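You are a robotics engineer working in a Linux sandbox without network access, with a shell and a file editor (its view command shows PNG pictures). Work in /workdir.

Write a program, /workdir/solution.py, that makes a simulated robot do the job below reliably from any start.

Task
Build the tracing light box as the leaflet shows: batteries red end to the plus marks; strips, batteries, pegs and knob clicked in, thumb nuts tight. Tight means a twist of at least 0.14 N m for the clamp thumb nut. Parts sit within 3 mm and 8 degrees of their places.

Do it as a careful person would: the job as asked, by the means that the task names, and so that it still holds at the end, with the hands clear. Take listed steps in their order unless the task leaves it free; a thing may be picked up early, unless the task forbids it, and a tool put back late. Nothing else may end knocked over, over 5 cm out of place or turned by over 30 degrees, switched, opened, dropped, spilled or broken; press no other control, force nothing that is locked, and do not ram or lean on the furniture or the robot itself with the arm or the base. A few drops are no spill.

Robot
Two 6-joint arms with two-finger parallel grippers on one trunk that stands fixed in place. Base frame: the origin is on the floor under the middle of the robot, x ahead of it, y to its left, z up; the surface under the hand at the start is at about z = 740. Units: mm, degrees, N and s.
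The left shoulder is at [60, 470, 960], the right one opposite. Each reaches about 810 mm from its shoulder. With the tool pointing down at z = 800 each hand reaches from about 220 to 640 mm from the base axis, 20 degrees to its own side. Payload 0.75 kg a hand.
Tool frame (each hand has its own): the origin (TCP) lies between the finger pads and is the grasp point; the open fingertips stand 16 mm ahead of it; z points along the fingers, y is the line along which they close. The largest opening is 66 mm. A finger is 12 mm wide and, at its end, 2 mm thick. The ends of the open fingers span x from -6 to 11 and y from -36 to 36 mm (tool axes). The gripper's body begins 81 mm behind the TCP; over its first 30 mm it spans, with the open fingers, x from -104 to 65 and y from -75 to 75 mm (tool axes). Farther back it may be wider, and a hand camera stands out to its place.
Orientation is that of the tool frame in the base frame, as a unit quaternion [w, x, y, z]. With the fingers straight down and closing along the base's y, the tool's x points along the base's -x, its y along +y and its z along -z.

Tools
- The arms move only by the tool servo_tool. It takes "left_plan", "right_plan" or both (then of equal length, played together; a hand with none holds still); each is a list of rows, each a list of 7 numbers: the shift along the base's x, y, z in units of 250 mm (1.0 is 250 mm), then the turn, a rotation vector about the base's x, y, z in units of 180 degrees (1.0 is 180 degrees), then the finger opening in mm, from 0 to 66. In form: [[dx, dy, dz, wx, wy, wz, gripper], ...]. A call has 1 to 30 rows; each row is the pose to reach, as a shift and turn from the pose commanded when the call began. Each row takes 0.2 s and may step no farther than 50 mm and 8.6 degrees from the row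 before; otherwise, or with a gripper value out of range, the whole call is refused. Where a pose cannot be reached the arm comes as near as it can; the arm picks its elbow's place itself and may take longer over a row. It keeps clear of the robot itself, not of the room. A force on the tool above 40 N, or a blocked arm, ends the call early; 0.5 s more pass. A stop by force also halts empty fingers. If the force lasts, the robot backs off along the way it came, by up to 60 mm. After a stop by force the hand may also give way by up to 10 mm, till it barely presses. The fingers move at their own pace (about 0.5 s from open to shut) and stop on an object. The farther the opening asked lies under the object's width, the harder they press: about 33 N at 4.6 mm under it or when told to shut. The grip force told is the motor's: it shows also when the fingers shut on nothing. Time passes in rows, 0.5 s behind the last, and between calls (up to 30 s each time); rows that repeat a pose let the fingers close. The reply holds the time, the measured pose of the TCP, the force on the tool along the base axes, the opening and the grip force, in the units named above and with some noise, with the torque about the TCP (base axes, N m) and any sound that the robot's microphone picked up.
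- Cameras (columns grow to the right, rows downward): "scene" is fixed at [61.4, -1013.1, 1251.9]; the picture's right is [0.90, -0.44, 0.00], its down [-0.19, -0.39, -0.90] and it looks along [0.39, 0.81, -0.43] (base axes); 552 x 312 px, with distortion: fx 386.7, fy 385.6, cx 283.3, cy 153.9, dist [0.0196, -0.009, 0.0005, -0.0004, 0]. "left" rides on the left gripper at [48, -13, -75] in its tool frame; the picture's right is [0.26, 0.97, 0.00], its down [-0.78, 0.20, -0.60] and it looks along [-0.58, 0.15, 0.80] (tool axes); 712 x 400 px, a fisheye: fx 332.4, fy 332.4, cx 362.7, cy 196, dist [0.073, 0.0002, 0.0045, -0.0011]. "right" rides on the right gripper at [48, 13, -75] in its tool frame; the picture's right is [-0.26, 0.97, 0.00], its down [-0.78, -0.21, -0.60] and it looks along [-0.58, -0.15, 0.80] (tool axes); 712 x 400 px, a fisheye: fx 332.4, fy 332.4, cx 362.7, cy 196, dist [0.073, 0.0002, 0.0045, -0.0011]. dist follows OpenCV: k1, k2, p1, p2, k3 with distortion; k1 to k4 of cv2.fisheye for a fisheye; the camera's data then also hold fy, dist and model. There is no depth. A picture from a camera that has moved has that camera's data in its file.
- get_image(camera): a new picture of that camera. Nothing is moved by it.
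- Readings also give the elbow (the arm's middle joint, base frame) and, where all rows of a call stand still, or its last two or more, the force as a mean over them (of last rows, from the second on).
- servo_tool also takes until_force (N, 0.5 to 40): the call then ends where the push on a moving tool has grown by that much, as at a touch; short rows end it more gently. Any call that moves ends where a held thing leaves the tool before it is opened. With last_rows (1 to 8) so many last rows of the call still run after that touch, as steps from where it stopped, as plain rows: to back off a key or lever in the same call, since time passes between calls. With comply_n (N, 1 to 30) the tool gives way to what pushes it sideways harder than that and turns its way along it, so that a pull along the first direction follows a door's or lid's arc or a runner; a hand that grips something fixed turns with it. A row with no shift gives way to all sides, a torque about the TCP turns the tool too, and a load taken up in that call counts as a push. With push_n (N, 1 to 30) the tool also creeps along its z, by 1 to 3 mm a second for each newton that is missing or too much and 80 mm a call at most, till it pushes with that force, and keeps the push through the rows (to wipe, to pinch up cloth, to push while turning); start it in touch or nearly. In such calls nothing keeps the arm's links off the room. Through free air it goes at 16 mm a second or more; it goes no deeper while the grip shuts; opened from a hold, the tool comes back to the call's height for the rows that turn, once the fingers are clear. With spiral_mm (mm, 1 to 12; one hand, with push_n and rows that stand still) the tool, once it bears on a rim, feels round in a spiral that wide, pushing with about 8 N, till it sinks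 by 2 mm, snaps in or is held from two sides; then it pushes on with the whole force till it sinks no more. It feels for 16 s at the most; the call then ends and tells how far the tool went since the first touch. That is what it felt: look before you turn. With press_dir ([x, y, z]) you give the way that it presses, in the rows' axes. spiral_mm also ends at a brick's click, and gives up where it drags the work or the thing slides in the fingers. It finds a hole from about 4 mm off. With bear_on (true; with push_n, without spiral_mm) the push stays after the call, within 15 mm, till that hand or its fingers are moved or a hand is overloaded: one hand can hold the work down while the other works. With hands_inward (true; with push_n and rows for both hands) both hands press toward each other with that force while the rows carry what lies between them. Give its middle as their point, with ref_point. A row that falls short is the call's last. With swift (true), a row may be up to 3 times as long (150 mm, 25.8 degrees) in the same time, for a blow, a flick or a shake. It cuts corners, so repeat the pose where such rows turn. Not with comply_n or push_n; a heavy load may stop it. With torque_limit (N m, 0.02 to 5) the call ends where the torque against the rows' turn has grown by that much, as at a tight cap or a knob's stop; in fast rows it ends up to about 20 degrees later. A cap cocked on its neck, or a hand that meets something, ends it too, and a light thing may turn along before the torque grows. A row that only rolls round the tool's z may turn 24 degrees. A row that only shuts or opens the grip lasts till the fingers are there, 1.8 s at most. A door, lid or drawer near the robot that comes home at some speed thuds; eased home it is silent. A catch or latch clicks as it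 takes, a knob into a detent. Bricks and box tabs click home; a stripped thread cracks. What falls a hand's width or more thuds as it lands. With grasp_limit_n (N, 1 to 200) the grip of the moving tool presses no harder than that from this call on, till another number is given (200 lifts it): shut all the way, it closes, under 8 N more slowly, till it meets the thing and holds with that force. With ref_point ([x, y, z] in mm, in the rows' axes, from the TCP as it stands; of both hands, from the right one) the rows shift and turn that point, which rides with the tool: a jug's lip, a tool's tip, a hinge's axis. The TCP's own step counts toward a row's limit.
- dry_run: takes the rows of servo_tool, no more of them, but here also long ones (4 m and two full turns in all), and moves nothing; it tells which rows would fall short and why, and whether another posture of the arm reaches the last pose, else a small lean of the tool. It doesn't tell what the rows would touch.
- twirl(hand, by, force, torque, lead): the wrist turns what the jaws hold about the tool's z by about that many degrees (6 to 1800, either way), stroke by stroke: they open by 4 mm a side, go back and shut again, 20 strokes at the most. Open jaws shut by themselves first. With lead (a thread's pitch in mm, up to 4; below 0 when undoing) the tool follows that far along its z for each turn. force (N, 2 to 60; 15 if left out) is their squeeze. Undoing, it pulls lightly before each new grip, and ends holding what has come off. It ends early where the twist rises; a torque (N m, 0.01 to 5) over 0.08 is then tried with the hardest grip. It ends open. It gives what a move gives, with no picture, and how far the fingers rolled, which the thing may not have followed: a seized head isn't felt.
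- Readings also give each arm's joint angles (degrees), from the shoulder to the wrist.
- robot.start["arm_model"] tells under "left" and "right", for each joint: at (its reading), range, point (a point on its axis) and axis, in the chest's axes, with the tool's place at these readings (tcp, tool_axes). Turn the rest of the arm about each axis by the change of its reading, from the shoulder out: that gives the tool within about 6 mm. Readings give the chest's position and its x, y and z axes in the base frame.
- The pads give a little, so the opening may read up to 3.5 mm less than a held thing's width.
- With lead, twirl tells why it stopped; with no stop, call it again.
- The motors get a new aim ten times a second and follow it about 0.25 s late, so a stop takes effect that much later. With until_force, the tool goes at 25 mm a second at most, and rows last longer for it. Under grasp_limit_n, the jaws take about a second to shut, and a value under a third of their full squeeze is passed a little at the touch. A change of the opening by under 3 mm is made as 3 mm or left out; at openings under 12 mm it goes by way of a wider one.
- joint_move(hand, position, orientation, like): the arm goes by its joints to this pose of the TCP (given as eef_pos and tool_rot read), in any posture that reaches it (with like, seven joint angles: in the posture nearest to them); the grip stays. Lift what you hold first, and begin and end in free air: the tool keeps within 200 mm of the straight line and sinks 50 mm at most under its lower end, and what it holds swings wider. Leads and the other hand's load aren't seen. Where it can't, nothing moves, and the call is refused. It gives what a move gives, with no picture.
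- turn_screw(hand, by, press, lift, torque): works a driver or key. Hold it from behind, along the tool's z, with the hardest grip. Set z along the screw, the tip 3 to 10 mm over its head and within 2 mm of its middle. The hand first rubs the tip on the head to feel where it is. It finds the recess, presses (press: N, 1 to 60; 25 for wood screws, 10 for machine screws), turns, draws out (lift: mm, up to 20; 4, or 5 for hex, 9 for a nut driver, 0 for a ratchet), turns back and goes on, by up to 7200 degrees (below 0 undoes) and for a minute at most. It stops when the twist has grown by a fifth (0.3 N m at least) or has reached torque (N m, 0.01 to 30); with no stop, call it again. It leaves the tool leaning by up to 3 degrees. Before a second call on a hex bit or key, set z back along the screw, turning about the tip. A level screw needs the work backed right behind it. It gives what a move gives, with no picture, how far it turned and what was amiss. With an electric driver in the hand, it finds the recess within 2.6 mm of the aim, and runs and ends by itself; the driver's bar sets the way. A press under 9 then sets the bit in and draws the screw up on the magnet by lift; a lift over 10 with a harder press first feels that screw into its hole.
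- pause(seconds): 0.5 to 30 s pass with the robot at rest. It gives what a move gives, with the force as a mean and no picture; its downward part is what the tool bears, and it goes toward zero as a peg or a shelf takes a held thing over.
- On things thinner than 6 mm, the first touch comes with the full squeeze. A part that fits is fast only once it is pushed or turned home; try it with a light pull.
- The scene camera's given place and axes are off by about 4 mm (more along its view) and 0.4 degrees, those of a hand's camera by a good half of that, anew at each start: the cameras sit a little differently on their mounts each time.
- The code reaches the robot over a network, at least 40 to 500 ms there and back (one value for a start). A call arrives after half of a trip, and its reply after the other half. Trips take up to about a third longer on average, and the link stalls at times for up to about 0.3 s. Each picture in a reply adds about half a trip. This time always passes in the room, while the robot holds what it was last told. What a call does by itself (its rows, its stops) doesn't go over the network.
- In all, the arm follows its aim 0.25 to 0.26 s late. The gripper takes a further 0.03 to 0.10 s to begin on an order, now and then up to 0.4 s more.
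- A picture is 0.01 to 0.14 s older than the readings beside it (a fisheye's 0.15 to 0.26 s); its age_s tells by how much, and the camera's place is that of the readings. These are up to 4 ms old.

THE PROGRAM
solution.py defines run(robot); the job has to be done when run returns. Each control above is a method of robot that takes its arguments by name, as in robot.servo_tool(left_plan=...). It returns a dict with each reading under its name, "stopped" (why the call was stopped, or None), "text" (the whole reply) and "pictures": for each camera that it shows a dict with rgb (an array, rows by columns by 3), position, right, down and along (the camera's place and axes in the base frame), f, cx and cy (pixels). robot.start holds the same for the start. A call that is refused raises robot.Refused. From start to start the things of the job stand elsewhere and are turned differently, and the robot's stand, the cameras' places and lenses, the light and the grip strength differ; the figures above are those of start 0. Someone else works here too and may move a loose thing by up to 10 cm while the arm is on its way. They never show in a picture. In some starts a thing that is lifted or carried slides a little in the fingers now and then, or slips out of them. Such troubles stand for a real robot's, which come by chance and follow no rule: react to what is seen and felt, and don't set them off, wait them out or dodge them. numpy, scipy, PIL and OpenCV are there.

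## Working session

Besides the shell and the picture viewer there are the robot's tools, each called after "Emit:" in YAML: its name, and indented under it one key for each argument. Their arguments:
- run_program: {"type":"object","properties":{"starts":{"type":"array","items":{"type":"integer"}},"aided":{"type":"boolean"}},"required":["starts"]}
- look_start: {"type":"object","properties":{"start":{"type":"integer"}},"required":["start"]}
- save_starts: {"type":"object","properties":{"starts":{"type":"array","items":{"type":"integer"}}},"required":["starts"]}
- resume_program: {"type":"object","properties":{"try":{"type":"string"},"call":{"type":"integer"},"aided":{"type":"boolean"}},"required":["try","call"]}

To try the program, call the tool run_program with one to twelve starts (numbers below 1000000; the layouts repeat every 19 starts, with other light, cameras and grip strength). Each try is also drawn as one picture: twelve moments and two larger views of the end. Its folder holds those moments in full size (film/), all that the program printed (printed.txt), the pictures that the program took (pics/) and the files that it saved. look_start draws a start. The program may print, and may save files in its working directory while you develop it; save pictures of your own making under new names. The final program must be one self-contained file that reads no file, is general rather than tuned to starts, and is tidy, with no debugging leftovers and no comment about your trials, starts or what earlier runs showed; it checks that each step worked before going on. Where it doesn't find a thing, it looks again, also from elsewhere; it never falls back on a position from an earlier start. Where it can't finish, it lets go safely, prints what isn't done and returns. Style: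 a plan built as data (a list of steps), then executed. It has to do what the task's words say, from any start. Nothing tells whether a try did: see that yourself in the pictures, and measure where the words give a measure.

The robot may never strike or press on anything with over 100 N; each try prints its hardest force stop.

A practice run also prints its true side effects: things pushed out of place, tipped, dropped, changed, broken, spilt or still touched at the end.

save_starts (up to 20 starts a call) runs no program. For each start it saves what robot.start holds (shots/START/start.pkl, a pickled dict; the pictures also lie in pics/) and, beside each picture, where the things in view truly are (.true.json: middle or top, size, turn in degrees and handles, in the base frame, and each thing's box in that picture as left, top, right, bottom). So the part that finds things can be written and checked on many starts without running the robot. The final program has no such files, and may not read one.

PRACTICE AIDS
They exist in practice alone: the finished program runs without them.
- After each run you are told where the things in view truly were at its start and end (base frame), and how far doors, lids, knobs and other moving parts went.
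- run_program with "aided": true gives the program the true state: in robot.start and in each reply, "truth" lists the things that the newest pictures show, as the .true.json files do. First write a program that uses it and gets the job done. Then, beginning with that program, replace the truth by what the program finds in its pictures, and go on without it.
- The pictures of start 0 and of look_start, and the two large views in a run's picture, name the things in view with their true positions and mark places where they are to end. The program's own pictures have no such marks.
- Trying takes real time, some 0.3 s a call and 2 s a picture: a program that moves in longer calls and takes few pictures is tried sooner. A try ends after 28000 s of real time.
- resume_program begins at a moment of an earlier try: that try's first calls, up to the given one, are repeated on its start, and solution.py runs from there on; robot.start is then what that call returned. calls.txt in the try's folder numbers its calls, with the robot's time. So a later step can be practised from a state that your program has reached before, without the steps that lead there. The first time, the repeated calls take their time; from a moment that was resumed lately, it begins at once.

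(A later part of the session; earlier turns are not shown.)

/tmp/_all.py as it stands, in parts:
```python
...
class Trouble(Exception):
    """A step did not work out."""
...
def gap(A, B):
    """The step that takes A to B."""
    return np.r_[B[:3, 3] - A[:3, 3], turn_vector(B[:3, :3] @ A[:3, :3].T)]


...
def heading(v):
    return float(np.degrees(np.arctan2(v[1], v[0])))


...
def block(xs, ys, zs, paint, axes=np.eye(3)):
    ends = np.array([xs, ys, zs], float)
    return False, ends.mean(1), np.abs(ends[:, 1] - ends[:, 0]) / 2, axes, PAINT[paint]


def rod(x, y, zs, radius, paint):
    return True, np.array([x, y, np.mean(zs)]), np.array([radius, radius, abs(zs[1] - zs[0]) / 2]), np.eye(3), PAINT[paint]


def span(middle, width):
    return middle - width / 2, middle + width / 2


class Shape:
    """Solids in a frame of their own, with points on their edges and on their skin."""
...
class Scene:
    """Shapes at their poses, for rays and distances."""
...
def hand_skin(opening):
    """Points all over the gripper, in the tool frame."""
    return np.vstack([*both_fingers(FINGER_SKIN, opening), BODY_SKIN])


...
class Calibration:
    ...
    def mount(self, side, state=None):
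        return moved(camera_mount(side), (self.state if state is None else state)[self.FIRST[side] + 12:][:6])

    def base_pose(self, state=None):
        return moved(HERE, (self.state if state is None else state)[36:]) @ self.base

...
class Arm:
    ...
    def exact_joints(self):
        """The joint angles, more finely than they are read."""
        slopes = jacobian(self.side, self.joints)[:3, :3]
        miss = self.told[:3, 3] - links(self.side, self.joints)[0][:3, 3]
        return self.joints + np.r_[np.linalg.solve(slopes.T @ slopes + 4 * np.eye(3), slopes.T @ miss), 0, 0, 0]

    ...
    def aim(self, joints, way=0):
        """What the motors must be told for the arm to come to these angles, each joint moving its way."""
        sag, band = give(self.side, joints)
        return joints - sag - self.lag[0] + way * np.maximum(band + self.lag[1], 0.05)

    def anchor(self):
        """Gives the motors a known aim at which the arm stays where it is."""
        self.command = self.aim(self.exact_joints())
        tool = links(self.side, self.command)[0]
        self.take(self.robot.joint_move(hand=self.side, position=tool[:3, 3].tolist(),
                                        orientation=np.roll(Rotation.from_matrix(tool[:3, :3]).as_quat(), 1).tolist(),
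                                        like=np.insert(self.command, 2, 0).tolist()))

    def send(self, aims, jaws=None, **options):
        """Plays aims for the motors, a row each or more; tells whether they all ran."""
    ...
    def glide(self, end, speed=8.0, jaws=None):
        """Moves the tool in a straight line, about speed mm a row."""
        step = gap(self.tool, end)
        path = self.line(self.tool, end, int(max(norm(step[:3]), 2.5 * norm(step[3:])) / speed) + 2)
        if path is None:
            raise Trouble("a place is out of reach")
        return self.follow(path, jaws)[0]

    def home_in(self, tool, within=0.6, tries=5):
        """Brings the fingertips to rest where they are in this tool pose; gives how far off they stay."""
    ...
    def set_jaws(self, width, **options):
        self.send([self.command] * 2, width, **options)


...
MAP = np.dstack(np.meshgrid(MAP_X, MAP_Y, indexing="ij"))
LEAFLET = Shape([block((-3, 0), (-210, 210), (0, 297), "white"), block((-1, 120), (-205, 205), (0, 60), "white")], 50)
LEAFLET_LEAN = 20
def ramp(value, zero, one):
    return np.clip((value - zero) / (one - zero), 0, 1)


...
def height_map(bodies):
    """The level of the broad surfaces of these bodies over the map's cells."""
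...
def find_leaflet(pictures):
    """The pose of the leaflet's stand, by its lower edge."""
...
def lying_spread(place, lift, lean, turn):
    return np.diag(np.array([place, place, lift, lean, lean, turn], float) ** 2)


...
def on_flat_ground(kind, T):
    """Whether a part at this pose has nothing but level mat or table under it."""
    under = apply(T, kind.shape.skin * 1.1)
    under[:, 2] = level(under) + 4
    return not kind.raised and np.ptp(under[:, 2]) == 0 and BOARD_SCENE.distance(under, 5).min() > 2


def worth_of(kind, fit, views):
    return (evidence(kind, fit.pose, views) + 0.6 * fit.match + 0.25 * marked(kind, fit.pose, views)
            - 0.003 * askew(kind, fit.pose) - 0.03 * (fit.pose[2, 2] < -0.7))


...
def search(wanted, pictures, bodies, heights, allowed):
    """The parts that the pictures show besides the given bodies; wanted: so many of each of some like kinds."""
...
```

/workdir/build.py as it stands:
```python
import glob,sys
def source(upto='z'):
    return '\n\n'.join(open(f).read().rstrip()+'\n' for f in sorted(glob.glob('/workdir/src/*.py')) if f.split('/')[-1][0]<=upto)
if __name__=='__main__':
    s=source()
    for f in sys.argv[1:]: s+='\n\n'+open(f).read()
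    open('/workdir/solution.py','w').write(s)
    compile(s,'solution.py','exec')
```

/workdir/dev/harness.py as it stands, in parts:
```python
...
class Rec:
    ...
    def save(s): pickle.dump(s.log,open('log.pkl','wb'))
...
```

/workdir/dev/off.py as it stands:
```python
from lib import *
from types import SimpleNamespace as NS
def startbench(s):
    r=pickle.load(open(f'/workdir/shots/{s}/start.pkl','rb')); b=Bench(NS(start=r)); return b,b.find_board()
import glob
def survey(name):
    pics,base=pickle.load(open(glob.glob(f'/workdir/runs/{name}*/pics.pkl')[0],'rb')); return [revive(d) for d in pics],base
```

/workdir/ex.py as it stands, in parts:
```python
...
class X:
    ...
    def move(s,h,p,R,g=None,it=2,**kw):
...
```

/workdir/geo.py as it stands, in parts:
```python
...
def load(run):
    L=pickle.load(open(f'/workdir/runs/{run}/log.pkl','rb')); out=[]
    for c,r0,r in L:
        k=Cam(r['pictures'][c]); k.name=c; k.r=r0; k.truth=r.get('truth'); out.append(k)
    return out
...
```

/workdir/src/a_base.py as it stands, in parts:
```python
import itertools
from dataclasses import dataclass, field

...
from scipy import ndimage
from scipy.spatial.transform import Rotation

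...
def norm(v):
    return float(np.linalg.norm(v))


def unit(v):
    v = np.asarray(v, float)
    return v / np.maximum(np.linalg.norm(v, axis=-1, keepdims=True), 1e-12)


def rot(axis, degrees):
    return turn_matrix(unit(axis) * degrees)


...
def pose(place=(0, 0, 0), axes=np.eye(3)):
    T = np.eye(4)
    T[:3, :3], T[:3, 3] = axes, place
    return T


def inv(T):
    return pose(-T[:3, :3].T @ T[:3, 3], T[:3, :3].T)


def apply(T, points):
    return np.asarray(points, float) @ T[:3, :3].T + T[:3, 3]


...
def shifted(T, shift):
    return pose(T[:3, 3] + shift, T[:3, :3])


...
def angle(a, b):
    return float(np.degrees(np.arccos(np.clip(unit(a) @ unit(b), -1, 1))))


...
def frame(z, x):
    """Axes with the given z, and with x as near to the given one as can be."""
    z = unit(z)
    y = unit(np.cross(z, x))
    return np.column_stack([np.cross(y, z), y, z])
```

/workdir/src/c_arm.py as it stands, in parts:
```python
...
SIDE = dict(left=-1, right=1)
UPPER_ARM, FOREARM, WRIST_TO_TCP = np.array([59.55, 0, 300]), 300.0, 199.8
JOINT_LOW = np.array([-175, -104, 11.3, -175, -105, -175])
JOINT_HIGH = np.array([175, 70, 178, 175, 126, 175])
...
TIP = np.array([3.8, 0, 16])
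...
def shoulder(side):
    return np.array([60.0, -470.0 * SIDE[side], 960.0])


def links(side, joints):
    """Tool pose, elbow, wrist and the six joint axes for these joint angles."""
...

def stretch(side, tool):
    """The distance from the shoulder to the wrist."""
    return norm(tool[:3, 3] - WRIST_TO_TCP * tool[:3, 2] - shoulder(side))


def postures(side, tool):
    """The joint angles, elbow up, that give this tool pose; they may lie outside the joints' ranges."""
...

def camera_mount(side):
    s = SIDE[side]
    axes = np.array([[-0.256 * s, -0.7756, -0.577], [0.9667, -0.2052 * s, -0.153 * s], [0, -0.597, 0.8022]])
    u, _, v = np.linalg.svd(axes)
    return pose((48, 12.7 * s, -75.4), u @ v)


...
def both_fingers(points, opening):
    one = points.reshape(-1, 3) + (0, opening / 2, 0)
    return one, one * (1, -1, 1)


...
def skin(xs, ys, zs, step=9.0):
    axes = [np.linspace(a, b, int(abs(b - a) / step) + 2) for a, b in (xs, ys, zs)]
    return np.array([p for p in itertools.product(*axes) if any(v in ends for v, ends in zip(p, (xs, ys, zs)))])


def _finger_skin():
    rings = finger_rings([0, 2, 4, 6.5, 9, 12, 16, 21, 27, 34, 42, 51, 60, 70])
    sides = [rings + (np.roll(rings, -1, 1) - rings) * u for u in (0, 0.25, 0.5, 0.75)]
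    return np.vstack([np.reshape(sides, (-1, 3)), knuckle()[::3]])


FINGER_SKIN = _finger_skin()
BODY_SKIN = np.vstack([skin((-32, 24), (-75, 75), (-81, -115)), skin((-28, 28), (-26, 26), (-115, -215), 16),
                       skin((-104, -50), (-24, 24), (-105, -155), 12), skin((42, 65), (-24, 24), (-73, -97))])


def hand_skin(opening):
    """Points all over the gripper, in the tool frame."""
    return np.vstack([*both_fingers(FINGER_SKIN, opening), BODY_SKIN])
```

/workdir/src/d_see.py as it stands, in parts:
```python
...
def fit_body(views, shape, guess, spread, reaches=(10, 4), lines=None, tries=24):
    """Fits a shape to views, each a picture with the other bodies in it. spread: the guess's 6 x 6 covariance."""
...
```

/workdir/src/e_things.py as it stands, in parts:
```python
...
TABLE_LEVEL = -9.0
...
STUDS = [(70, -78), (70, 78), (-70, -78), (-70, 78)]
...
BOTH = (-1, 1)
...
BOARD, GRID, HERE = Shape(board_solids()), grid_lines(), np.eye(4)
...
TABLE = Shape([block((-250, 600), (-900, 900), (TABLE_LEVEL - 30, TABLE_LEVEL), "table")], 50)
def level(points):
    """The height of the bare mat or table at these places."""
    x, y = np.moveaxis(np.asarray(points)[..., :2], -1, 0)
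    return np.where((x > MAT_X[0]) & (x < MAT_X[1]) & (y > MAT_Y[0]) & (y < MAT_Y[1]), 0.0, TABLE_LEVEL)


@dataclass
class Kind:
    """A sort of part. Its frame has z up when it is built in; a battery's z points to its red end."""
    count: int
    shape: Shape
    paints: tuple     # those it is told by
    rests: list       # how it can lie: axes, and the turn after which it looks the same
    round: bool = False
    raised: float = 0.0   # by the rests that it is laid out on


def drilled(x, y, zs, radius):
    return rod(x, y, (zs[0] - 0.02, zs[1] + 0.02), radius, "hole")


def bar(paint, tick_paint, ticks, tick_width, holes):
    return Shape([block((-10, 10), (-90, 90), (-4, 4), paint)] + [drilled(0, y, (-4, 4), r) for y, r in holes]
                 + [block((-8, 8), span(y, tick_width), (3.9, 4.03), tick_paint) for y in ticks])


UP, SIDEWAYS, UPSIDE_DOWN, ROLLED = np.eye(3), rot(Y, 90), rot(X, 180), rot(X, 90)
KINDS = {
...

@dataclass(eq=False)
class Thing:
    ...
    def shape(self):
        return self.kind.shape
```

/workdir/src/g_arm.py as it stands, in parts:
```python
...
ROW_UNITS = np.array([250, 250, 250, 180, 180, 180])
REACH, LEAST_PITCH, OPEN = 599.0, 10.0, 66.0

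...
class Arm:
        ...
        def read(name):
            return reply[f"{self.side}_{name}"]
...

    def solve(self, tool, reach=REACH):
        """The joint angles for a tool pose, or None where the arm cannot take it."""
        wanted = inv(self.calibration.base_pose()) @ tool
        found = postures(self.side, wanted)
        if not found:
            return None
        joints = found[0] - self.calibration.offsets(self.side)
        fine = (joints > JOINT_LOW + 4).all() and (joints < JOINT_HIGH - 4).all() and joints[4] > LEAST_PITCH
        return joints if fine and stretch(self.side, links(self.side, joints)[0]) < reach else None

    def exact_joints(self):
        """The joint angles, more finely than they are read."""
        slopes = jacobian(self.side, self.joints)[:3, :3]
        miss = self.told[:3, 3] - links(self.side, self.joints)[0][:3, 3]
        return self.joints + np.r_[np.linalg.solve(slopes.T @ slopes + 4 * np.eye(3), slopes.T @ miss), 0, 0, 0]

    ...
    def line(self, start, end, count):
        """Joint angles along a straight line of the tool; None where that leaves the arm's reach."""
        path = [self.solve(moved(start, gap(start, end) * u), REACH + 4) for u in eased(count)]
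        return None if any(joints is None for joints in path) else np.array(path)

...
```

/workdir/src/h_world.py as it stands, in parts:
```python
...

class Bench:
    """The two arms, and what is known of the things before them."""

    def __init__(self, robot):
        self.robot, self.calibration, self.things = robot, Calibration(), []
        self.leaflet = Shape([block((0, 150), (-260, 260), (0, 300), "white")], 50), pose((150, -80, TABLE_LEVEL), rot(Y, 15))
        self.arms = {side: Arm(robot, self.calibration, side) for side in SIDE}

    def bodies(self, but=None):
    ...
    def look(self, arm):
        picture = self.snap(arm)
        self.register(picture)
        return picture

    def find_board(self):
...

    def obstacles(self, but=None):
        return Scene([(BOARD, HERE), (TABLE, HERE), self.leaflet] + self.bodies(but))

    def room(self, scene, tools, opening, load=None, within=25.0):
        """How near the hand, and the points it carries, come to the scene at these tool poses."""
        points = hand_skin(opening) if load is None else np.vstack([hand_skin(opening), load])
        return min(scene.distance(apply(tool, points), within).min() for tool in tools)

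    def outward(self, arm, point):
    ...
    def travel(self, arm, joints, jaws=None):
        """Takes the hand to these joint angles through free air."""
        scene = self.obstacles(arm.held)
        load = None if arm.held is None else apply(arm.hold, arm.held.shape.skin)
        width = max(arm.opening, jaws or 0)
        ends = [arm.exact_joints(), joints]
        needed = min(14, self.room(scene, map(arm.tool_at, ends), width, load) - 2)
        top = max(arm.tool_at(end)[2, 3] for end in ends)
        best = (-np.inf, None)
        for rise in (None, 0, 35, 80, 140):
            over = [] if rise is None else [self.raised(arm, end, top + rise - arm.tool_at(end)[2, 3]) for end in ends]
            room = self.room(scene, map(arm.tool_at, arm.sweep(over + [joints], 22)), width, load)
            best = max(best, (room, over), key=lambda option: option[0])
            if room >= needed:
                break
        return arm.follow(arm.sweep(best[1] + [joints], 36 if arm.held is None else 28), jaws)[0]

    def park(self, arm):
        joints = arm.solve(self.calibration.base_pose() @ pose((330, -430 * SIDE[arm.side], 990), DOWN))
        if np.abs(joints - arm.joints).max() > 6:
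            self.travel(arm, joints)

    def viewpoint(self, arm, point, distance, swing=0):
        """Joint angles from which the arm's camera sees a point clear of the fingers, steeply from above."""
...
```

View /workdir/v/a.png

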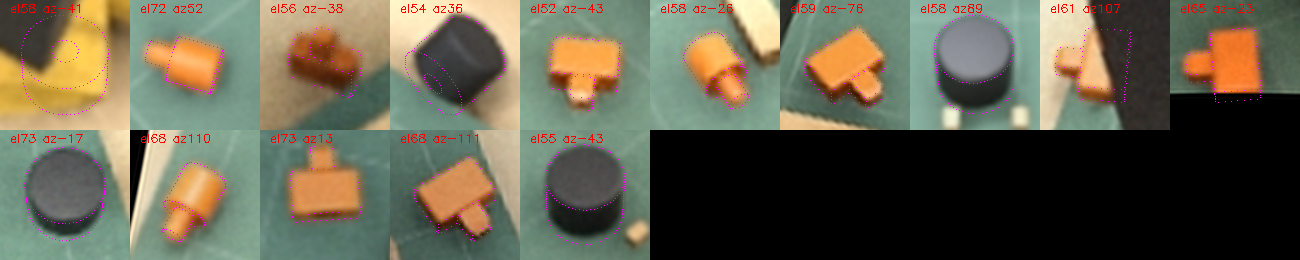

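```bash
cd /workdir; python - <<'E'
import re
s=open('src/c_arm.py').read()
a=s.index("def stretch(side, tool):"); b=s.index("def camera_mount")
s=s[:a]+'''def postures(side, tools):
    """For tool poses: the joint angles with the elbow up, and the distance from the shoulder to the wrist."""
    s, upper = SIDE[side], norm(UPPER_ARM)
    w = tools[..., :3, 3] - WRIST_TO_TCP * tools[..., :3, 2] - shoulder(side)
    stretch = np.linalg.norm(w, axis=-1)
    bend = np.arccos(np.clip((stretch ** 2 - upper ** 2 - FOREARM ** 2) / (2 * upper * FOREARM), -1, 1))
    waist, crank = np.arctan2(w[..., 1], w[..., 0]), np.arctan2(UPPER_ARM[0], UPPER_ARM[2])
    lean = np.arctan2(np.hypot(w[..., 0], w[..., 1]), w[..., 2]) - np.arctan2(FOREARM * np.sin(bend), upper + FOREARM * np.cos(bend))
    cw, sw, cl, sl = (f(a)[..., None] for a in (waist, lean + bend) for f in (np.cos, np.sin))
    ahead, across, up = cw * tools[..., 0, :3] + sw * tools[..., 1, :3], cw * tools[..., 1, :3] - sw * tools[..., 0, :3], tools[..., 2, :3]
    under, along = cl * ahead - sl * up, sl * ahead + cl * up
    return np.degrees(np.stack([s * waist, lean - crank, bend + crank, s * np.arctan2(across[..., 2], under[..., 2]),
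                                np.arccos(np.clip(along[..., 2], -1, 1)), s * np.arctan2(along[..., 1], -along[..., 0])], -1)), stretch


'''+s[b:]
a=s.index("FINGER_SKIN = ")
s=s[:a]+'''FINGER_SKIN = _finger_skin()
BODY_SKIN = np.vstack([skin((-32, 24), (-75, 75), (-81, -115)), skin((-28, 28), (-26, 26), (-115, -215), 16),
                       skin((-104, -50), (-24, 24), (-105, -155), 12), skin((42, 65), (-24, 24), (-73, -97))])
BODY_CORNERS = BODY_SKIN[ConvexHull(BODY_SKIN).vertices]
BODY_MARGIN = 4.0


def hand_room(scene, tool, opening, within=25.0):
    """How near the gripper comes to the scene at a tool pose; its body counts as a little larger."""
    fingers = np.vstack(both_fingers(FINGER_SKIN, opening))
    distance = scene.distance(apply(tool, np.vstack([fingers, BODY_SKIN])), within + BODY_MARGIN)
    return min(distance[:len(fingers)].min(), distance[len(fingers):].min() - BODY_MARGIN)
'''
open('src/c_arm.py','w').write(s)
s=open('src/a_base.py').read()
s=s.replace("from scipy.spatial.transform","from scipy.spatial import ConvexHull\nfrom scipy.spatial.transform")
open('src/a_base.py','w').write(s)

s=open('src/g_arm.py').read()
a=s.index("    def solve("); b=s.index("    def exact_joints")
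s=s[:a]+'''    def leeway(self, tools):
        """For tool poses: the joint angles, and the mm or degrees that they leave to the nearest limit."""
        offsets = self.calibration.offsets(self.side)
        joints, stretch = postures(self.side, inv(self.calibration.base_pose()) @ tools)
        joints = joints - offsets
        spare = np.minimum(joints - JOINT_LOW, JOINT_HIGH - joints).min(-1)
        return joints, np.minimum(np.minimum(spare, joints[..., 4] - LEAST_PITCH), np.minimum(REACH - stretch, 1.5 * (joints[..., 2] - 20)))

    def solve(self, tool, spare=4.0):
        """The joint angles for a tool pose, or None where the arm cannot take it."""
        joints, leeway = self.leeway(tool)
        return joints if leeway > spare else None

'''+s[b:]
s=s.replace("REACH, LEAST_PITCH, OPEN = 599.0, 10.0, 66.0","REACH, LEAST_PITCH, OPEN = 603.0, 6.0, 66.0").replace("REACH + 4","0")
open('src/g_arm.py','w').write(s)

s=open('src/e_things.py').read()
a=s.index("@dataclass\nclass Kind"); b=s.index("def drilled")
s=s[:a]+'''@dataclass
class Kind:
    """A sort of part. Its frame has z up when it is built in; a battery's z points to its red end."""
    shape: Shape
    paints: tuple         # those it is told by
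    rests: list           # how it can lie: axes, and the turn about the vertical after which it looks the same
    pinches: list         # how it can be held: the line of the jaws, the width, the middle, and a cost
    twins: list           # the turns in its own frame that leave it as good as it was
    round: bool = False
    raised: float = 0.0   # by the blocks that it is laid out on


'''+s[b:]
a=s.index("UP, SIDEWAYS"); b=s.index("@dataclass(eq=False)")
s=s[:a]+'''def along(line, width, direction, offsets, cost_per_mm=0.0, cost=0.0):
    return [(line, width, direction * offset, cost + cost_per_mm * abs(offset)) for offset in offsets]


UP, SIDEWAYS, UPSIDE_DOWN, ROLLED = np.eye(3), rot(Y, 90), rot(X, 180), rot(X, 90)
HALF_TURNS, SPINS = [UP, rot(Z, 180)], [rot(Z, a) for a in np.arange(0, 360, 10)]
BAR_PINCHES = along(X, 20, Y, (0, -30, 30, -48, 48, -64, 64), 0.012)
KINDS = {
    "panel": Kind(Shape([block((-80, 80), (-90, 90), (-2, 2), "white")]
                        + [block((-24.8, 24.8), (s * 80, s * 90), (2, 14), "grey") for s in BOTH]
                        + [drilled(x, y, (-2, 2), 3.5) for x, y in STUDS]),
                  ("white", "grey"), [(UP, 180)], [(Y, 10, np.array([0, s * 85, 7]), 0) for s in BOTH], HALF_TURNS, raised=7.5),
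    "scale bar": Kind(bar("white", [], [(-78, 3.55), (78, 3.55)]), ("white",), [(UP, 180)], BAR_PINCHES, HALF_TURNS, raised=7.5),
    "peg bar": Kind(bar("black", (-58, -20, 20, 58), [(-78, 3.55), (78, 3.55), (-40, 3.3), (0, 3.3), (40, 3.3)]),
                    ("black",), [(UP, 180)], BAR_PINCHES, HALF_TURNS, raised=7.5),
    "battery": Kind(Shape([rod(0, 0, (-24.8, 11.2), 6.9, "blue"), rod(0, 0, (11.2, 24), 6.95, "red")]),
                    ("blue", "red"), [(SIDEWAYS, 360)], along(X, 14, Z, (0,)), SPINS, True),
    "strip": Kind(Shape([block((-47.8, 47.8), (-5.85, 5.85), (-6.3, 6.2), "alloy"), block((-43, 43), (-5.2, 5.2), (6, 6.3), "white")]
                        + [block(span(x, 5), (-2.5, 2.5), (6, 6.5), "led") for x in np.arange(-35, 36, 10)]),
                  ("white", "led"), [(UP, 180), (ROLLED, 360), (UPSIDE_DOWN, 180)],
                  along(Y, 12, X, (0, -20, 20), 0.05) + along(Z, 13, X, (0, -25, 25), 0.02), HALF_TURNS),
    "nut": Kind(Shape([rod(0, 0, (-6.3, 6.3), 10.3, "brass"), drilled(0, 0, (-6.3, 6.3), 3.1)]),
                ("brass",), [(UP, 0), (SIDEWAYS, 180)], along(X, 21, Z, (0,)) + along(Z, 13, Z, (0,)),
                SPINS + [UPSIDE_DOWN @ spin for spin in SPINS], True),
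    "round peg": Kind(Shape([rod(0, 0, (-5.9, 5.9), 5.9, "orange"), rod(0, 0, (-12.5, -5.9), 2.8, "orange")]),
                      ("orange",), [(SIDEWAYS, 360), (UPSIDE_DOWN, 0)], along(X, 12, Z, (0,)), SPINS, True),
    "flat peg": Kind(Shape([block((-3.5, 3.5), (-8.8, 8.8), (-5.9, 5.9), "orange"), block((-2.6, 2.6), (-2.9, 2.9), (-12.7, -5.9), "orange")]),
                     ("orange",), [(SIDEWAYS, 360), (ROLLED, 360), (UPSIDE_DOWN, 180)],
                     along(Y, 18, Z, (0,)) + along(X, 7, Z, (0,)), HALF_TURNS),
    "knob": Kind(Shape([rod(0, 0, (-9, 9), 11, "black"), drilled(0, 0, (-9, 3), 3.4)]),
                 ("black",), [(UP, 0), (UPSIDE_DOWN, 0), (SIDEWAYS, 360)],
                 along(X, 22, Z, (0,)) + along(Z, 18, Z, (0,), cost=0.5), SPINS, True),
}


'''+s[b:]
s=s.replace("def bar(paint, tick_paint, ticks, tick_width, holes):","def bar(paint, ticks, holes):").replace("span(y, tick_width), (3.9, 4.03), tick_paint)",'span(y, 2), (3.9, 4.03), "white")')
open('src/e_things.py','w').write(s)
E
cat > src/j_plan.py <<'E'
# ----------------------------------------------------------------------------------------------
# Choosing how to hold a part
# ----------------------------------------------------------------------------------------------

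DEPTHS = {7.0: 0.0, 4.5: 0.05, 2.5: 0.35, 1.0: 0.7, -0.5: 1.2, -2.0: 1.9}   # fingertips beyond the middle: cost
PLAYS = {6.5: 0.0, 3.5: 0.5}                                                 # room for each finger: cost
HOVER = 32.0


@cache
def grips(name):
    """All the ways of holding a kind of part: the tool's poses in its frame, the widths and the costs."""
    kind, found = KINDS[name], []
    for line, width, middle, cost in kind.pinches:
        for sign, turn in itertools.product((1,) if kind.round and line is X else BOTH,
                                            (0,) if kind.round and line is Z else np.arange(0, 360, 5)):
            z = rot(line, turn) @ np.roll(line, 1)
            axes = frame(z, np.cross(sign * line, z))
            found += [(pose(middle - axes @ (TIP - depth * Z), axes), width, cost + extra) for depth, extra in DEPTHS.items()]
    return tuple(np.array(column) for column in zip(*found))


def twins(kind, T):
    return T @ np.array([pose(axes=axes) for axes in kind.twins])


def ease(arm, tools, widths):
    """How awkward these tool poses are for an arm; infinite where it cannot take them or the table is in the way."""
    cost = np.full(tools.shape[:-2], np.inf)
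    near = tools[..., 2, 2] < -0.5
    tools, half = tools[near], np.broadcast_to(widths, near.shape)[near] / 2
    joints, leeway = arm.leeway(tools)
    tilt = np.degrees(np.arccos(np.clip(-tools[:, 2, 2], -1, 1)))
    tips = tools[:, :3, :3] @ TIP + tools[:, :3, 3]
    lowest_tip = tips[:, 2] - 4.8 * np.abs(tools[:, 2, 0]) - (half + 5.5) * np.abs(tools[:, 2, 1])
    lowest_body = (tools[:, 2, :3] @ BODY_CORNERS.T).min(1) + tools[:, 2, 3] - BODY_MARGIN
    clear = np.minimum(lowest_tip - level(tips), lowest_body - TABLE_LEVEL)
    awkward = ((tilt / 38) ** 2 + (joints[:, 5] / 150) ** 2 + (joints[:, 3] / 100) ** 2 + 2.5 * ramp(leeway, 22, 5) ** 2
               + 0.6 * ramp(joints[:, 4], 35, 10) + cramped(clear))
    cost[near] = np.where((leeway > 5) & (clear > 0.4), awkward, np.inf)
    return cost


def cramped(room):
    return 0.22 * np.maximum(3.2 - room, 0) ** 2


def way_out(tool):
    """The steepest way up in which the open fingers slide off what lies between them."""
    return unit(Z - tool[2, 1] * tool[:3, 1])


class Site:
    """The choices of an arm for one part at some poses: costs by pose and grip, made truer on demand."""

    def __init__(self, arm, name, poses, others, chosen=slice(None)):
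        self.arm, self.shape, self.poses, self.others = arm, KINDS[name].shape, poses, others
        tools, self.widths = (column[chosen] for column in grips(name)[:2])
        self.tools = poses[:, None] @ tools
        self.cost = ease(arm, self.tools, self.widths)
        self.jaws, self.scenes = np.zeros(self.cost.shape), {}

    def check(self, m, g):
        """Looks for room for the hand at one choice; tells whether that had been done before."""
        if self.jaws[m, g]:
            return True
        if m not in self.scenes:
            self.scenes[m] = Scene([(self.shape, self.poses[m])] + self.others)
        scene, tool, best = self.scenes[m], self.tools[m, g], (np.inf, OPEN)
        for play, extra in PLAYS.items():
            jaws = self.widths[g] + 2 * play
            room = hand_room(scene, tool, jaws, 4)
            if room > 0.4 and hand_room(scene, shifted(tool, 12 * way_out(tool)), jaws, 4) > 0.4:
                best = min(best, (extra + 0.7 * cramped(room), jaws))
            if best[0] < 0.5:
                break
        self.cost[m, g] += best[0]
        self.jaws[m, g] = best[1]
        return False


@dataclass
class Move:
    """One arm takes a part with one grip and brings it to a pose."""
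    cost: float
    arm: Arm
    grip: np.ndarray     # the tool in the part's frame
    width: float
    start: np.ndarray
    end: np.ndarray
    jaws: tuple          # the openings at the start and at the end


def cheapest(name, start, end, chosen=slice(None), budget=400):
    """The best move from one site to another, or None."""
    tools, widths, own = (column[chosen] for column in grips(name))
    for _ in range(budget):
        total = own + start.cost.min(0) + end.cost.min(0)
        g = total.argmin()
        if np.isinf(total[g]):
            return None
        m, n = start.cost[:, g].argmin(), end.cost[:, g].argmin()
        if start.check(m, g) and end.check(n, g):
            return Move(total[g], start.arm, tools[g], widths[g], start.poses[m], end.poses[n], (start.jaws[m, g], end.jaws[n, g]))
    return None


def direct_move(arms, thing, target, others):
    """The best way of taking a part straight to its place, or None."""
    moves = [cheapest(thing.name, *(Site(arm, thing.name, twins(thing.kind, T), others) for T in (thing.pose, target))) for arm in arms]
    return min(filter(None, moves), key=lambda move: move.cost, default=None)
E
sed -i 's/^from dataclasses import dataclass, field/from dataclasses import dataclass, field\nfrom functools import cache/' src/a_base.py
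cat > /tmp/s.py <<'E'
from off import *
for side in SIDE:
    q=np.array([20,10,70,30,60,-100.]); print(postures(side,links(side,q)[0]))
for s in (2,3,14):
    b,_=startbench(s); ps,base=survey(f'009_start{s}'); b.calibration.base=base; b.calibration.state[36:]=0
    bodies=[(BOARD,HERE)]; H=height_map(bodies); al=MAP[...,0]<135; things=[]
    for w in ({'panel':1},{'scale bar':1},{'peg bar':1},{'battery':4},{'strip':5},{'nut':4},{'flat peg':2,'round peg':1},{'knob':1}):
        f=search(w,ps,bodies,H,al); things+=f; bodies+=[(t.shape,t.pose) for t in f]
    pickle.dump(([(t.name,t.pose) for t in things],base,find_leaflet(ps)),open(f'/tmp/things{s}.pkl','wb'))
E
./py /tmp/s.py
cat > /tmp/s2.py <<'E'
from off import *
TG={'panel':pose((0,0,31.6)),'scale bar':pose((-70,0,37.6)),'peg bar':pose((70,0,37.6)),'battery':pose((34,-135,20.4),ROLLED),'strip':pose((0,0,16.6)),'nut':pose((70,78,50)),'flat peg':pose((70,40,47.6)),'round peg':pose((70,0,47.6)),'knob':pose((-59,-135,25))}
for s in (3,14):
    b,_=startbench(s); th,base,Lf=pickle.load(open(f'/tmp/things{s}.pkl','rb')); b.calibration.base=base; b.calibration.state[36:]=0
    th=[Thing(n,T,1) for n,T in th]
    for t in th:
        t0=time.time(); others=[(BOARD,HERE),(TABLE,HERE),(LEAFLET,Lf)]+[(o.shape,o.pose) for o in th if o is not t]
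        m=direct_move(b.arms.values(),t,TG[t.name],others)
        print(s,t.name,t.pose[:2,3].round(),'%.2fs'%(time.time()-t0),m and (m.arm.side,round(m.cost,1),[round(angle((T@m.grip)[:3,2],-Z)) for T in(m.start,m.end)],apply(m.grip,TIP).round(1),np.array(m.jaws)-m.width))
E
./py /tmp/s2.py | sed 's/np.float64//;s/array//g'
```

```text
(array([  20.,   10.,   70.,   30.,   60., -100.]), np.float64(527.906284902255))
(array([  20.,   10.,   70.,   30.,   60., -100.]), np.float64(527.906284902255))
3 panel [ 36. 251.] 0.13s ('left', (1.1), [0, 0], ([  0. , -85. ,   4.5]), ([13., 13.]))
3 scale bar [-180.  225.] 0.12s ('left', (0.4), [7, 5], ([ 0. ,  0.6, -7. ]), ([13., 13.]))
3 peg bar [-120.  225.] 0.11s ('left', (2.7), [20, 20], ([ 0. , 62.5, -4.2]), ([13., 13.]))
3 battery [-104. -205.] 0.07s ('right', (1.9), [15, 25], ([ 0. ,  1. , -0.3]), ([13., 13.]))
3 battery [-179. -113.] 0.20s ('right', (2.2), [11, 22], ([ 0. ,  2.5, -0.4]), ([13., 13.]))
3 battery [  13. -365.] 0.06s ('right', (2.0), [10, 22], ([ 0. ,  2.5, -0.4]), ([13., 13.]))
3 battery [-135. -254.] 0.04s ('right', (2.4), [16, 25], ([ 0. , -1. , -0.3]), ([13., 13.]))
3 strip [  26. -260.] 0.09s None
3 strip [ -48. -382.] 0.00s None
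3 strip [-144. -416.] 0.00s None
3 strip [  74. -383.] 0.00s None
3 nut [-128.  -85.] 0.11s ('left', (1.0), [11, 10], ([0. , 0.4, 2.5]), ([13., 13.]))
3 nut [-126.   62.] 0.07s ('left', (0.9), [10, 10], ([ 0. , -0.4, -2.5]), ([13., 13.]))
3 nut [ 131. -520.] 0.03s None
3 nut [117.  56.] 1.22s ('left', (9.5), [48, 45], ([ 0. ,  0.4, -0.4]), ([ 7., 13.]))
3 round peg [-141.  -48.] 0.02s None
3 flat peg [116.  -8.] 0.03s None
3 knob [ 117. -195.] 0.02s None
14 panel [ 10. 225.] 0.10s ('left', (1.8), [14, 15], ([ 0.3, 85. ,  6. ]), ([13., 13.]))
14 scale bar [-180.  225.] 0.02s ('left', (1.6), [8, 5], ([  0. , -63.6,  -4.5]), ([13., 13.]))
14 peg bar [-120.  225.] 0.01s None
14 battery [-135. -332.] 0.08s ('right', (2.3), [10, 22], ([ 0. ,  2.5, -0.4]), ([13., 13.]))
14 battery [-200. -181.] 0.08s ('right', (2.2), [9, 22], ([ 0. ,  2.5, -0.4]), ([13., 13.]))
14 strip [  -3. -225.] 0.00s None
14 strip [  36. -464.] 0.00s None
14 strip [-125. -251.] 0.00s None
14 strip [  43. -302.] 0.00s None
14 strip [-249. -238.] 0.00s None
14 nut [-109.   12.] 0.05s ('left', (3.1), [31, 30], ([ 0. , -0.5, -0.9]), ([13., 13.]))
14 nut [-128.  -85.] 0.04s ('left', (3.1), [30, 30], ([0. , 0.5, 0.9]), ([13., 13.]))
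14 nut [-118.  -28.] 0.07s ('left', (3.1), [31, 30], ([0. , 0.5, 0.9]), ([13., 13.]))
14 nut [-104.  108.] 0.06s ('left', (3.4), [30, 30], ([ 0. , -0.5, -0.9]), ([13., 13.]))
14 round peg [-214. -280.] 0.01s None
14 flat peg [-173.   96.] 0.11s ('left', (9.8), [35, 55], ([-0.4,  0. ,  0.3]), ([ 7., 13.]))
14 flat peg [-213.  155.] 0.07s ('left', (11.4), [32, 60], ([1.7, 0. , 1. ]), ([ 7., 13.]))
14 knob [ -67. -223.] 0.02s ('right', (0.5), [10, 10], ([ 0. , -0.4, -2.5]), ([13., 13.]))
```

```bash
cd /workdir; python - <<'E'
s=open('src/j_plan.py').read()
s=s.replace("DEPTHS = {7.0: 0.0, 4.5: 0.05, 2.5: 0.35, 1.0: 0.7, -0.5: 1.2, -2.0: 1.9}","DEPTHS = {7.0: 0.0, 5.5: 0.0, 4.0: 0.15, 2.5: 0.6, 1.0: 1.2, -0.5: 1.9, -2.0: 2.8}")
s=s.replace("PLAYS = {6.5: 0.0, 3.5: 0.5}  ","PLAYS = {6.5: 0.0, 3.5: 0.5}             ")
s=s.replace(" + cramped(clear))",")").replace("0.22 * np.maximum(3.2 - room, 0) ** 2","0.16 * np.maximum(3.0 - room, 0) ** 2").replace("0.7 * cramped(room)","cramped(room)")
open('src/j_plan.py','w').write(s)
s=open('src/h_world.py').read()
s=s.replace('''        self.leaflet = Shape([block((0, 150), (-260, 260), (0, 300), "white")], 50), pose((150, -80, TABLE_LEVEL), rot(Y, 15))
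''','''        self.leaflet = pose((140, -20, TABLE_LEVEL), rot(Y, LEAFLET_LEAN))
''')
s=s.replace('''    def obstacles(self, but=None):
        return Scene([(BOARD, HERE), (TABLE, HERE), self.leaflet] + self.bodies(but))
''','''    def surroundings(self, but=None):
        return [(BOARD, HERE), (TABLE, HERE), (LEAFLET, self.leaflet)] + self.bodies(but)
''')
s=s.replace("self.obstacles(arm.held)","Scene(self.surroundings(arm.held))")
s=s.replace('''        points = hand_skin(opening) if load is None else np.vstack([hand_skin(opening), load])
        return min(scene.distance(apply(tool, points), within).min() for tool in tools)
''','''        return min(min(hand_room(scene, tool, opening, within),
                       within if load is None else scene.distance(apply(tool, load), within).min()) for tool in tools)
''')
s+='''
    def survey(self):
        pictures = []
        for side, places in SURVEY.items():
            arm = self.arms[side]
            self.make_way(arm)
            for place in places:
                joints = self.viewpoint(arm, np.r_[place, 0.0], 245)
                if joints is not None:
                    self.travel(arm, joints, OPEN)
                    pictures.append(self.look(arm))
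        return pictures

    def make_way(self, arm):
        for other in self.arms.values():
            if other is not arm:
                self.park(other)

    def free_cells(self):
        ahead, aside = np.moveaxis((MAP - self.leaflet[:2, 3]) @ rot(Z, heading(self.leaflet[:, 0]))[:2, :2], -1, 0)
        return (ahead < -4) | (np.abs(aside) > 212 + 0.5 * ahead)

    def take_stock(self, pictures):
        for wanted in STOCK:
            self.things += search(wanted, pictures, [(BOARD, HERE)] + self.bodies(), height_map([(BOARD, HERE)]), self.free_cells())
'''
s=s.replace('''class Bench:''','''SURVEY = dict(left=[(70, 290), (-185, 290), (-185, 90), (80, 70)],
              right=[(-185, -100), (-185, -300), (-185, -490), (60, -480), (90, -310), (90, -130)])
STOCK = [{"panel": 1}, {"scale bar": 1}, {"peg bar": 1}, {"battery": 4}, {"strip": 5}, {"nut": 4},
         {"flat peg": 2, "round peg": 1}, {"knob": 1}]


class Bench:''')
open('src/h_world.py','w').write(s)
E
git init -q 2>/dev/null; mv src/h_world.py src/k_world.py
cat > src/l_hands.py <<'E'
# ----------------------------------------------------------------------------------------------
# Taking, carrying and putting down
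# ----------------------------------------------------------------------------------------------

def turned_spread(axes, deviations):
    """The covariance of a step whose deviations are given along these axes."""
    both = np.kron(np.eye(2), axes[:3, :3])
    return both @ np.diag(np.square(deviations)) @ both.T


class Hands(Bench):

    def refit(self, thing, picture):
        """Fits a lying part afresh in a close picture; tells whether it is there."""
        views, kind = [(picture, [(BOARD, HERE)] + self.bodies(thing))], thing.kind
        flat = on_flat_ground(kind, thing.pose)
        spread = lying_spread(2.5, 0.6 if flat else 2.5, 1.5 if flat else 5, 3 if kind.shape.size > 20 else 8)
        fit = fit_body(views, kind.shape, thing.pose, spread, (16, 7, 3), None, 40)
        thing.worth = worth_of(kind, fit, views)
        if thing.worth > 0.85:
            thing.pose = fit.pose
        return thing.worth > 0.85

    def refit_held(self, arm, picture, deviations=(1.5, 0.4, 1.5, 1.5, 4, 1.5)):
        """Fits the part in the hand afresh; gives the fit's match."""
        tool = picture.pose @ inv(self.calibration.mount(arm.side))
        views = [(picture, [(BOARD, HERE)] + self.bodies(arm.held))]
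        fit = fit_body(views, arm.held.shape, tool @ arm.hold, turned_spread(tool, deviations), (14, 6, 3), None, 40)
        if fit.match > 0.3:
            arm.hold = inv(tool) @ fit.pose
        return fit.match

    def reach_for(self, arm, tool, jaws=None):
        joints = arm.solve(tool, 0)
        if joints is None:
            raise Trouble("a place is out of reach")
        self.travel(arm, joints, jaws)

    def take(self, thing, move):
        arm, thing.pose = move.arm, move.start
        self.make_way(arm)
        tool = thing.pose @ move.grip
        self.reach_for(arm, shifted(tool, HOVER * way_out(tool)), OPEN)
        if not self.refit(thing, self.look(arm)):
            raise Trouble(f"the {thing.name} is not where it was")
        tool = thing.pose @ move.grip
        arm.glide(shifted(tool, 12 * way_out(tool)), 10, move.jaws[0])
        arm.glide(tool, 6)
        arm.home_in(tool, 1.3, 1)
        arm.set_jaws(0)
        if not move.width - 4.5 < arm.opening < move.width + 2:
            raise Trouble(f"the fingers missed the {thing.name}")
        arm.held, arm.hold = thing, inv(arm.tool) @ thing.pose
        arm.hold[1, 3] = inv(move.grip)[1, 3]
        arm.glide(shifted(arm.tool, 25 * Z), 10)
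E
cat > dev/e3.py <<'E'
def said(arm): return ' '.join(l for l in arm.reply['text'].split('\n') if not l.startswith(('left_','right_','chest','time','truth','left joints allow','right joints allow')))
def where(arm,target): 
    g=gap(target,arm.tool@arm.hold); return f'{g[:3]} {g[3:]} F{arm.wrench[:3]} o{arm.opening} t{arm.reply["time"]:.0f}'
def keep(b,pics=None):
    pickle.dump(dict(cal=b.calibration.__dict__,things=[t.__dict__ for t in b.things],leaflet=b.leaflet),open('state.pkl','wb'))
def run(robot):
    robot=Rec(robot); b=Hands(robot); pics=b.find_board(); L,R=b.arms['left'],b.arms['right']; robot.quiet=True
    try:
        for a in(L,R): a.anchor()
        pics+=b.survey(); b.leaflet=find_leaflet(pics); b.take_stock(pics); print([(t.name[:3],round(t.worth,1)) for t in b.things],R.reply['time'])
        jobs=[('battery',pose((64,-135,20.4),ROLLED),15),('strip',pose((0,-58,16.6)),9),('knob',pose((-59,-135,25)),11),('battery',pose((34,-135,20.4),ROLLED),15)]
        for name,target,entry in jobs:
            opts=[(m.cost,i,m,t) for i,t in enumerate(b.things) if t.name==name and not t.built_in for m in [direct_move(b.arms.values(),t,target,b.surroundings(t))] if m]
            if not opts: print('no move',name); continue
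            _,_,m,t=min(opts); a=m.arm
            try: b.take(t,m)
            except Trouble as e: print(e,t.worth,a.opening); a.set_jaws(40); a.glide(shifted(a.tool,30*Z)); continue
            print(name,a.side,'worth %.2f'%t.worth,'hold err',gap(inv(m.grip),a.hold),'o',a.opening,a.reply['time'])
            b.reach_for(a,shifted(m.end,(entry+10)*Z)@inv(a.hold)); h0=a.hold; pics.append(b.look(a)); mt=b.refit_held(a,pics[-1]); pics[-1].held=(name,a.tool@a.hold)
            print(' fit %.2f %.2f'%(mt,pics[-1].match),gap(h0,a.hold),where(a,m.end))
            tool=m.end@inv(a.hold); a.glide(shifted(tool,(entry+1.5)*Z),6); print(' entry',where(a,m.end)); a.home_in(shifted(tool,(entry+1.5)*Z),.7,2); print(' homed',where(a,m.end))
            a.glide(shifted(tool,-1.5*Z),5); print(' down',where(a,m.end),said(a))
            q=a.exact_joints()
            for F in (4,9,14,20,26):
                a.send([a.aim(q)+a.bend(q,-F*Z,at=m.end[:3,3])]*3); print('  F',F,where(a,m.end),said(a))
            a.send([a.aim(a.exact_joints())]*3); print(' eased',where(a,m.end))
            a.set_jaws(m.jaws[1]); a.held=None; t.pose=m.end; t.built_in=True; a.glide(shifted(a.tool,30*way_out(a.tool))); pics.append(b.look(a)); ok=b.refit(t,pics[-1]); pics[-1].held=(name,t.pose); print(' after',ok,'%.2f'%t.worth,gap(m.end,t.pose))
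    finally:
        for p in pics: p.image=p.paints=None
        robot.save(); pickle.dump(([p.__dict__ for p in pics],b.calibration.base_pose()),open('pics.pkl','wb'))
E
python build.py dev/harness.py dev/e3.py
```

```text
(no output)
```

Emit:
run_program:
  starts: [0]

```text
start 0: the program ran to its end; ended at 189 s after 102 calls; force stops 3, the hardest at 41 N; side effects: none; picture: runs/010_start0/film.png
truly, at the start (base frame, mm): diffuser panel middle [536.0, 243.0, 762.0], turned -112.0 degrees; peg bar middle [385.0, 165.0, 761.0], turned -90.0 degrees; scale bar middle [325.0, 165.0, 761.0], turned -90.0 degrees; battery middle [655.0, -322.0, 747.0], turned -88.0 degrees; battery middle [606.0, -543.0, 747.0], turned -150.0 degrees; battery middle [448.0, -410.0, 756.0], turned 8.0 degrees; battery middle [369.0, -367.0, 756.0], turned 151.0 degrees; led strip middle [530.0, -285.0, 755.0], turned -90.0 degrees; led strip middle [337.0, -272.0, 755.0], turned -70.0 degrees; led strip middle [511.0, -399.0, 755.0], turned 155.0 degrees; led strip middle [598.0, -438.0, 755.0], turned -135.0 degrees; led strip middle [376.0, -533.0, 746.0], turned 178.0 degrees; clamp thumb nut middle [286.0, 34.0, 755.0], turned 92.0 degrees; clamp thumb nut middle [545.0, 77.0, 755.0], turned -93.0 degrees; clamp thumb nut middle [399.0, 16.0, 755.0], turned -85.0 degrees; clamp thumb nut middle [398.0, -118.0, 755.0], turned 130.0 degrees
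truly, at the end (base frame, mm): diffuser panel middle [536.0, 243.0, 762.0], turned -112.0 degrees; peg bar middle [385.0, 165.0, 761.0], turned -90.0 degrees; scale bar middle [325.0, 165.0, 761.0], turned -90.0 degrees; battery middle [655.0, -322.0, 747.0], turned -88.0 degrees; battery middle [538.0, -196.0, 770.0], turned -90.0 degrees; battery middle [448.0, -410.0, 756.0], turned 8.0 degrees; battery middle [568.0, -196.0, 770.0], turned -90.0 degrees; led strip middle [504.0, -118.0, 767.0], turned -90.0 degrees; led strip middle [337.0, -272.0, 755.0], turned -70.0 degrees; led strip middle [511.0, -399.0, 755.0], turned 155.0 degrees; led strip middle [598.0, -438.0, 755.0], turned -135.0 degrees; led strip middle [376.0, -533.0, 746.0], turned 178.0 degrees; clamp thumb nut middle [286.0, 34.0, 755.0], turned 92.0 degrees; clamp thumb nut middle [545.0, 77.0, 755.0], turned -93.0 degrees; clamp thumb nut middle [399.0, 16.0, 755.0], turned -85.0 degrees; clamp thumb nut middle [398.0, -118.0, 755.0], turned 130.0 degrees
-0.6 -1.8 -4.4] [ 0.   0.3 -0.2] F[13.9  6.5 28.4] o12.6 t83 
  F 26 [-0.4 -1.7 -4.5] [ 0.   0.1 -0.2] F[-1.7 -0.8 -1.4] o12.6 t85 stops so far: 1, the hardest at 41 N
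 eased [-0.5 -1.6 -4. ] [ 0.   0.3 -0.2] F[-9.5 -5.5 -1.4] o12.6 t86
 after True 1.26 [ 0.4  1.2 -3.  -0.   0.  -0.1]
strip right worth 1.54 hold err [-0.4  0.   1.  -0.2 -0.1  0.1] o 10.8 105.0
 fit 0.58 0.67 [ 0.1 -0.8  0.4  6.5 -0.4 -0.1] [-0.6  0.4 19.5] [-6.6 -0.4 -0.1] F[ 7.4  7.  -0.3] o10.8 t108
 entry [0.3 0.6 9.4] [ 0.2 -0.3 -0.4] F[10.8  9.8 -3.2] o10.8 t111
 homed [-0.6 -0.4  8.7] [-0.3  0.4 -0.1] F[-4.4 -3.6  0.1] o10.8 t114
 down [0.8 0.1 3.7] [ 0.  -0.1  0.2] F[5.  2.9 6.6] o10.8 t116 stops so far: 1, the hardest at 41 N
  F 4 [ 0.6 -0.   3.7] [ 0.2 -0.2  0.1] F[2.6 2.2 6.3] o10.8 t117 stops so far: 1, the hardest at 41 N
  F 9 [-0.9 -1.   0.9] [-0.1 -0.   0.1] F[ 9.7  6.9 12.7] o10.8 t119 stops so far: 1, the hardest at 41 N
  F 14 [-0.8 -1.1  0.6] [ 0.  -0.1  0. ] F[10.6  8.5 22. ] o10.8 t120 stops so far: 1, the hardest at 41 N
  F 20 [-2.5 -0.8 -2.4] [ 0.3  0.1 -0.1] F[11.9  9.7 28.7] o10.8 t121 stops so far: 1, the hardest at 41 N
  F 26 [-1.9 -0.5 -1.5] [ 0.4  0.1 -0.1] F[-4.5 -3.6  0. ] o10.8 t123 stops so far: 2, the hardest at 41 N
 eased [-2.1 -0.5 -1.3] [ 0.3  0.1 -0.1] F[-4.8 -3.6 -2.1] o10.8 t124
 after True 1.52 [-0.5  0.3  2.4 -0.7  1.  -0.4]
the fingers missed the knob 0.9894739996403892 0.0
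battery right worth 1.27 hold err [-0.6  0.   1.4  0.  -0.2  0. ] o 12.6 167.1
 fit 0.46 0.57 [ 0.6  0.3 -0.9 -0.   0.1 -0.4] [ 0.9 -1.9 24.5] [-0.4 -0.1  0.5] F[ 3.5  2.9 -3.4] o12.6 t172
 entry [-0.4 -0.3 16.2] [-0.1 -0.2  0.1] F[-2.1 -2.  -0.2] o12.6 t174
 homed [-0.4 -0.3 16.2] [-0.1 -0.2  0.1] F[-2.1 -2.  -0.2] o12.6 t174
 down [1.  0.6 3.3] [ 0.3 -0.4  0.1] F[-9.9 -5.   4.8] o12.6 t176 stops so far: 2, the hardest at 41 N
  F 4 [0.9 0.5 3.4] [ 0.2 -0.3  0.1] F[4.  1.8 6.6] o12.6 t177 stops so far: 2, the hardest at 41 N
  F 9 [-0.2  0.3 -0.2] [ 0.2 -0.3  0.1] F[ 2.6  1.4 12.6] o12.6 t179 heard: snap stops so far: 2, the hardest at 41 N
  F 14 [-0.4  0.2 -0.3] [ 0.2 -0.3  0.2] F[13.1  7.4 20.1] o12.6 t180 stops so far: 2, the hardest at 41 N
  F 20 [-0.3 -2.2 -4.6] [ 0.2 -0.1 -0.2] F[18.5  9.6 24.3] o12.6 t181 stops so far: 2, the hardest at 41 N
  F 26 [-0.  -2.  -4.9] [ 0.2 -0.1  0. ] F[-6.  -3.9 -3. ] o12.6 t183 stops so far: 3, the hardest at 41 N
 eased [-0.  -2.1 -4.7] [ 0.  -0.1  0. ] F[-6.  -3.5 -2.5] o12.6 t184
 after True 1.25 [-0.4  0.   1.   1.1 -0.   0.3]
```

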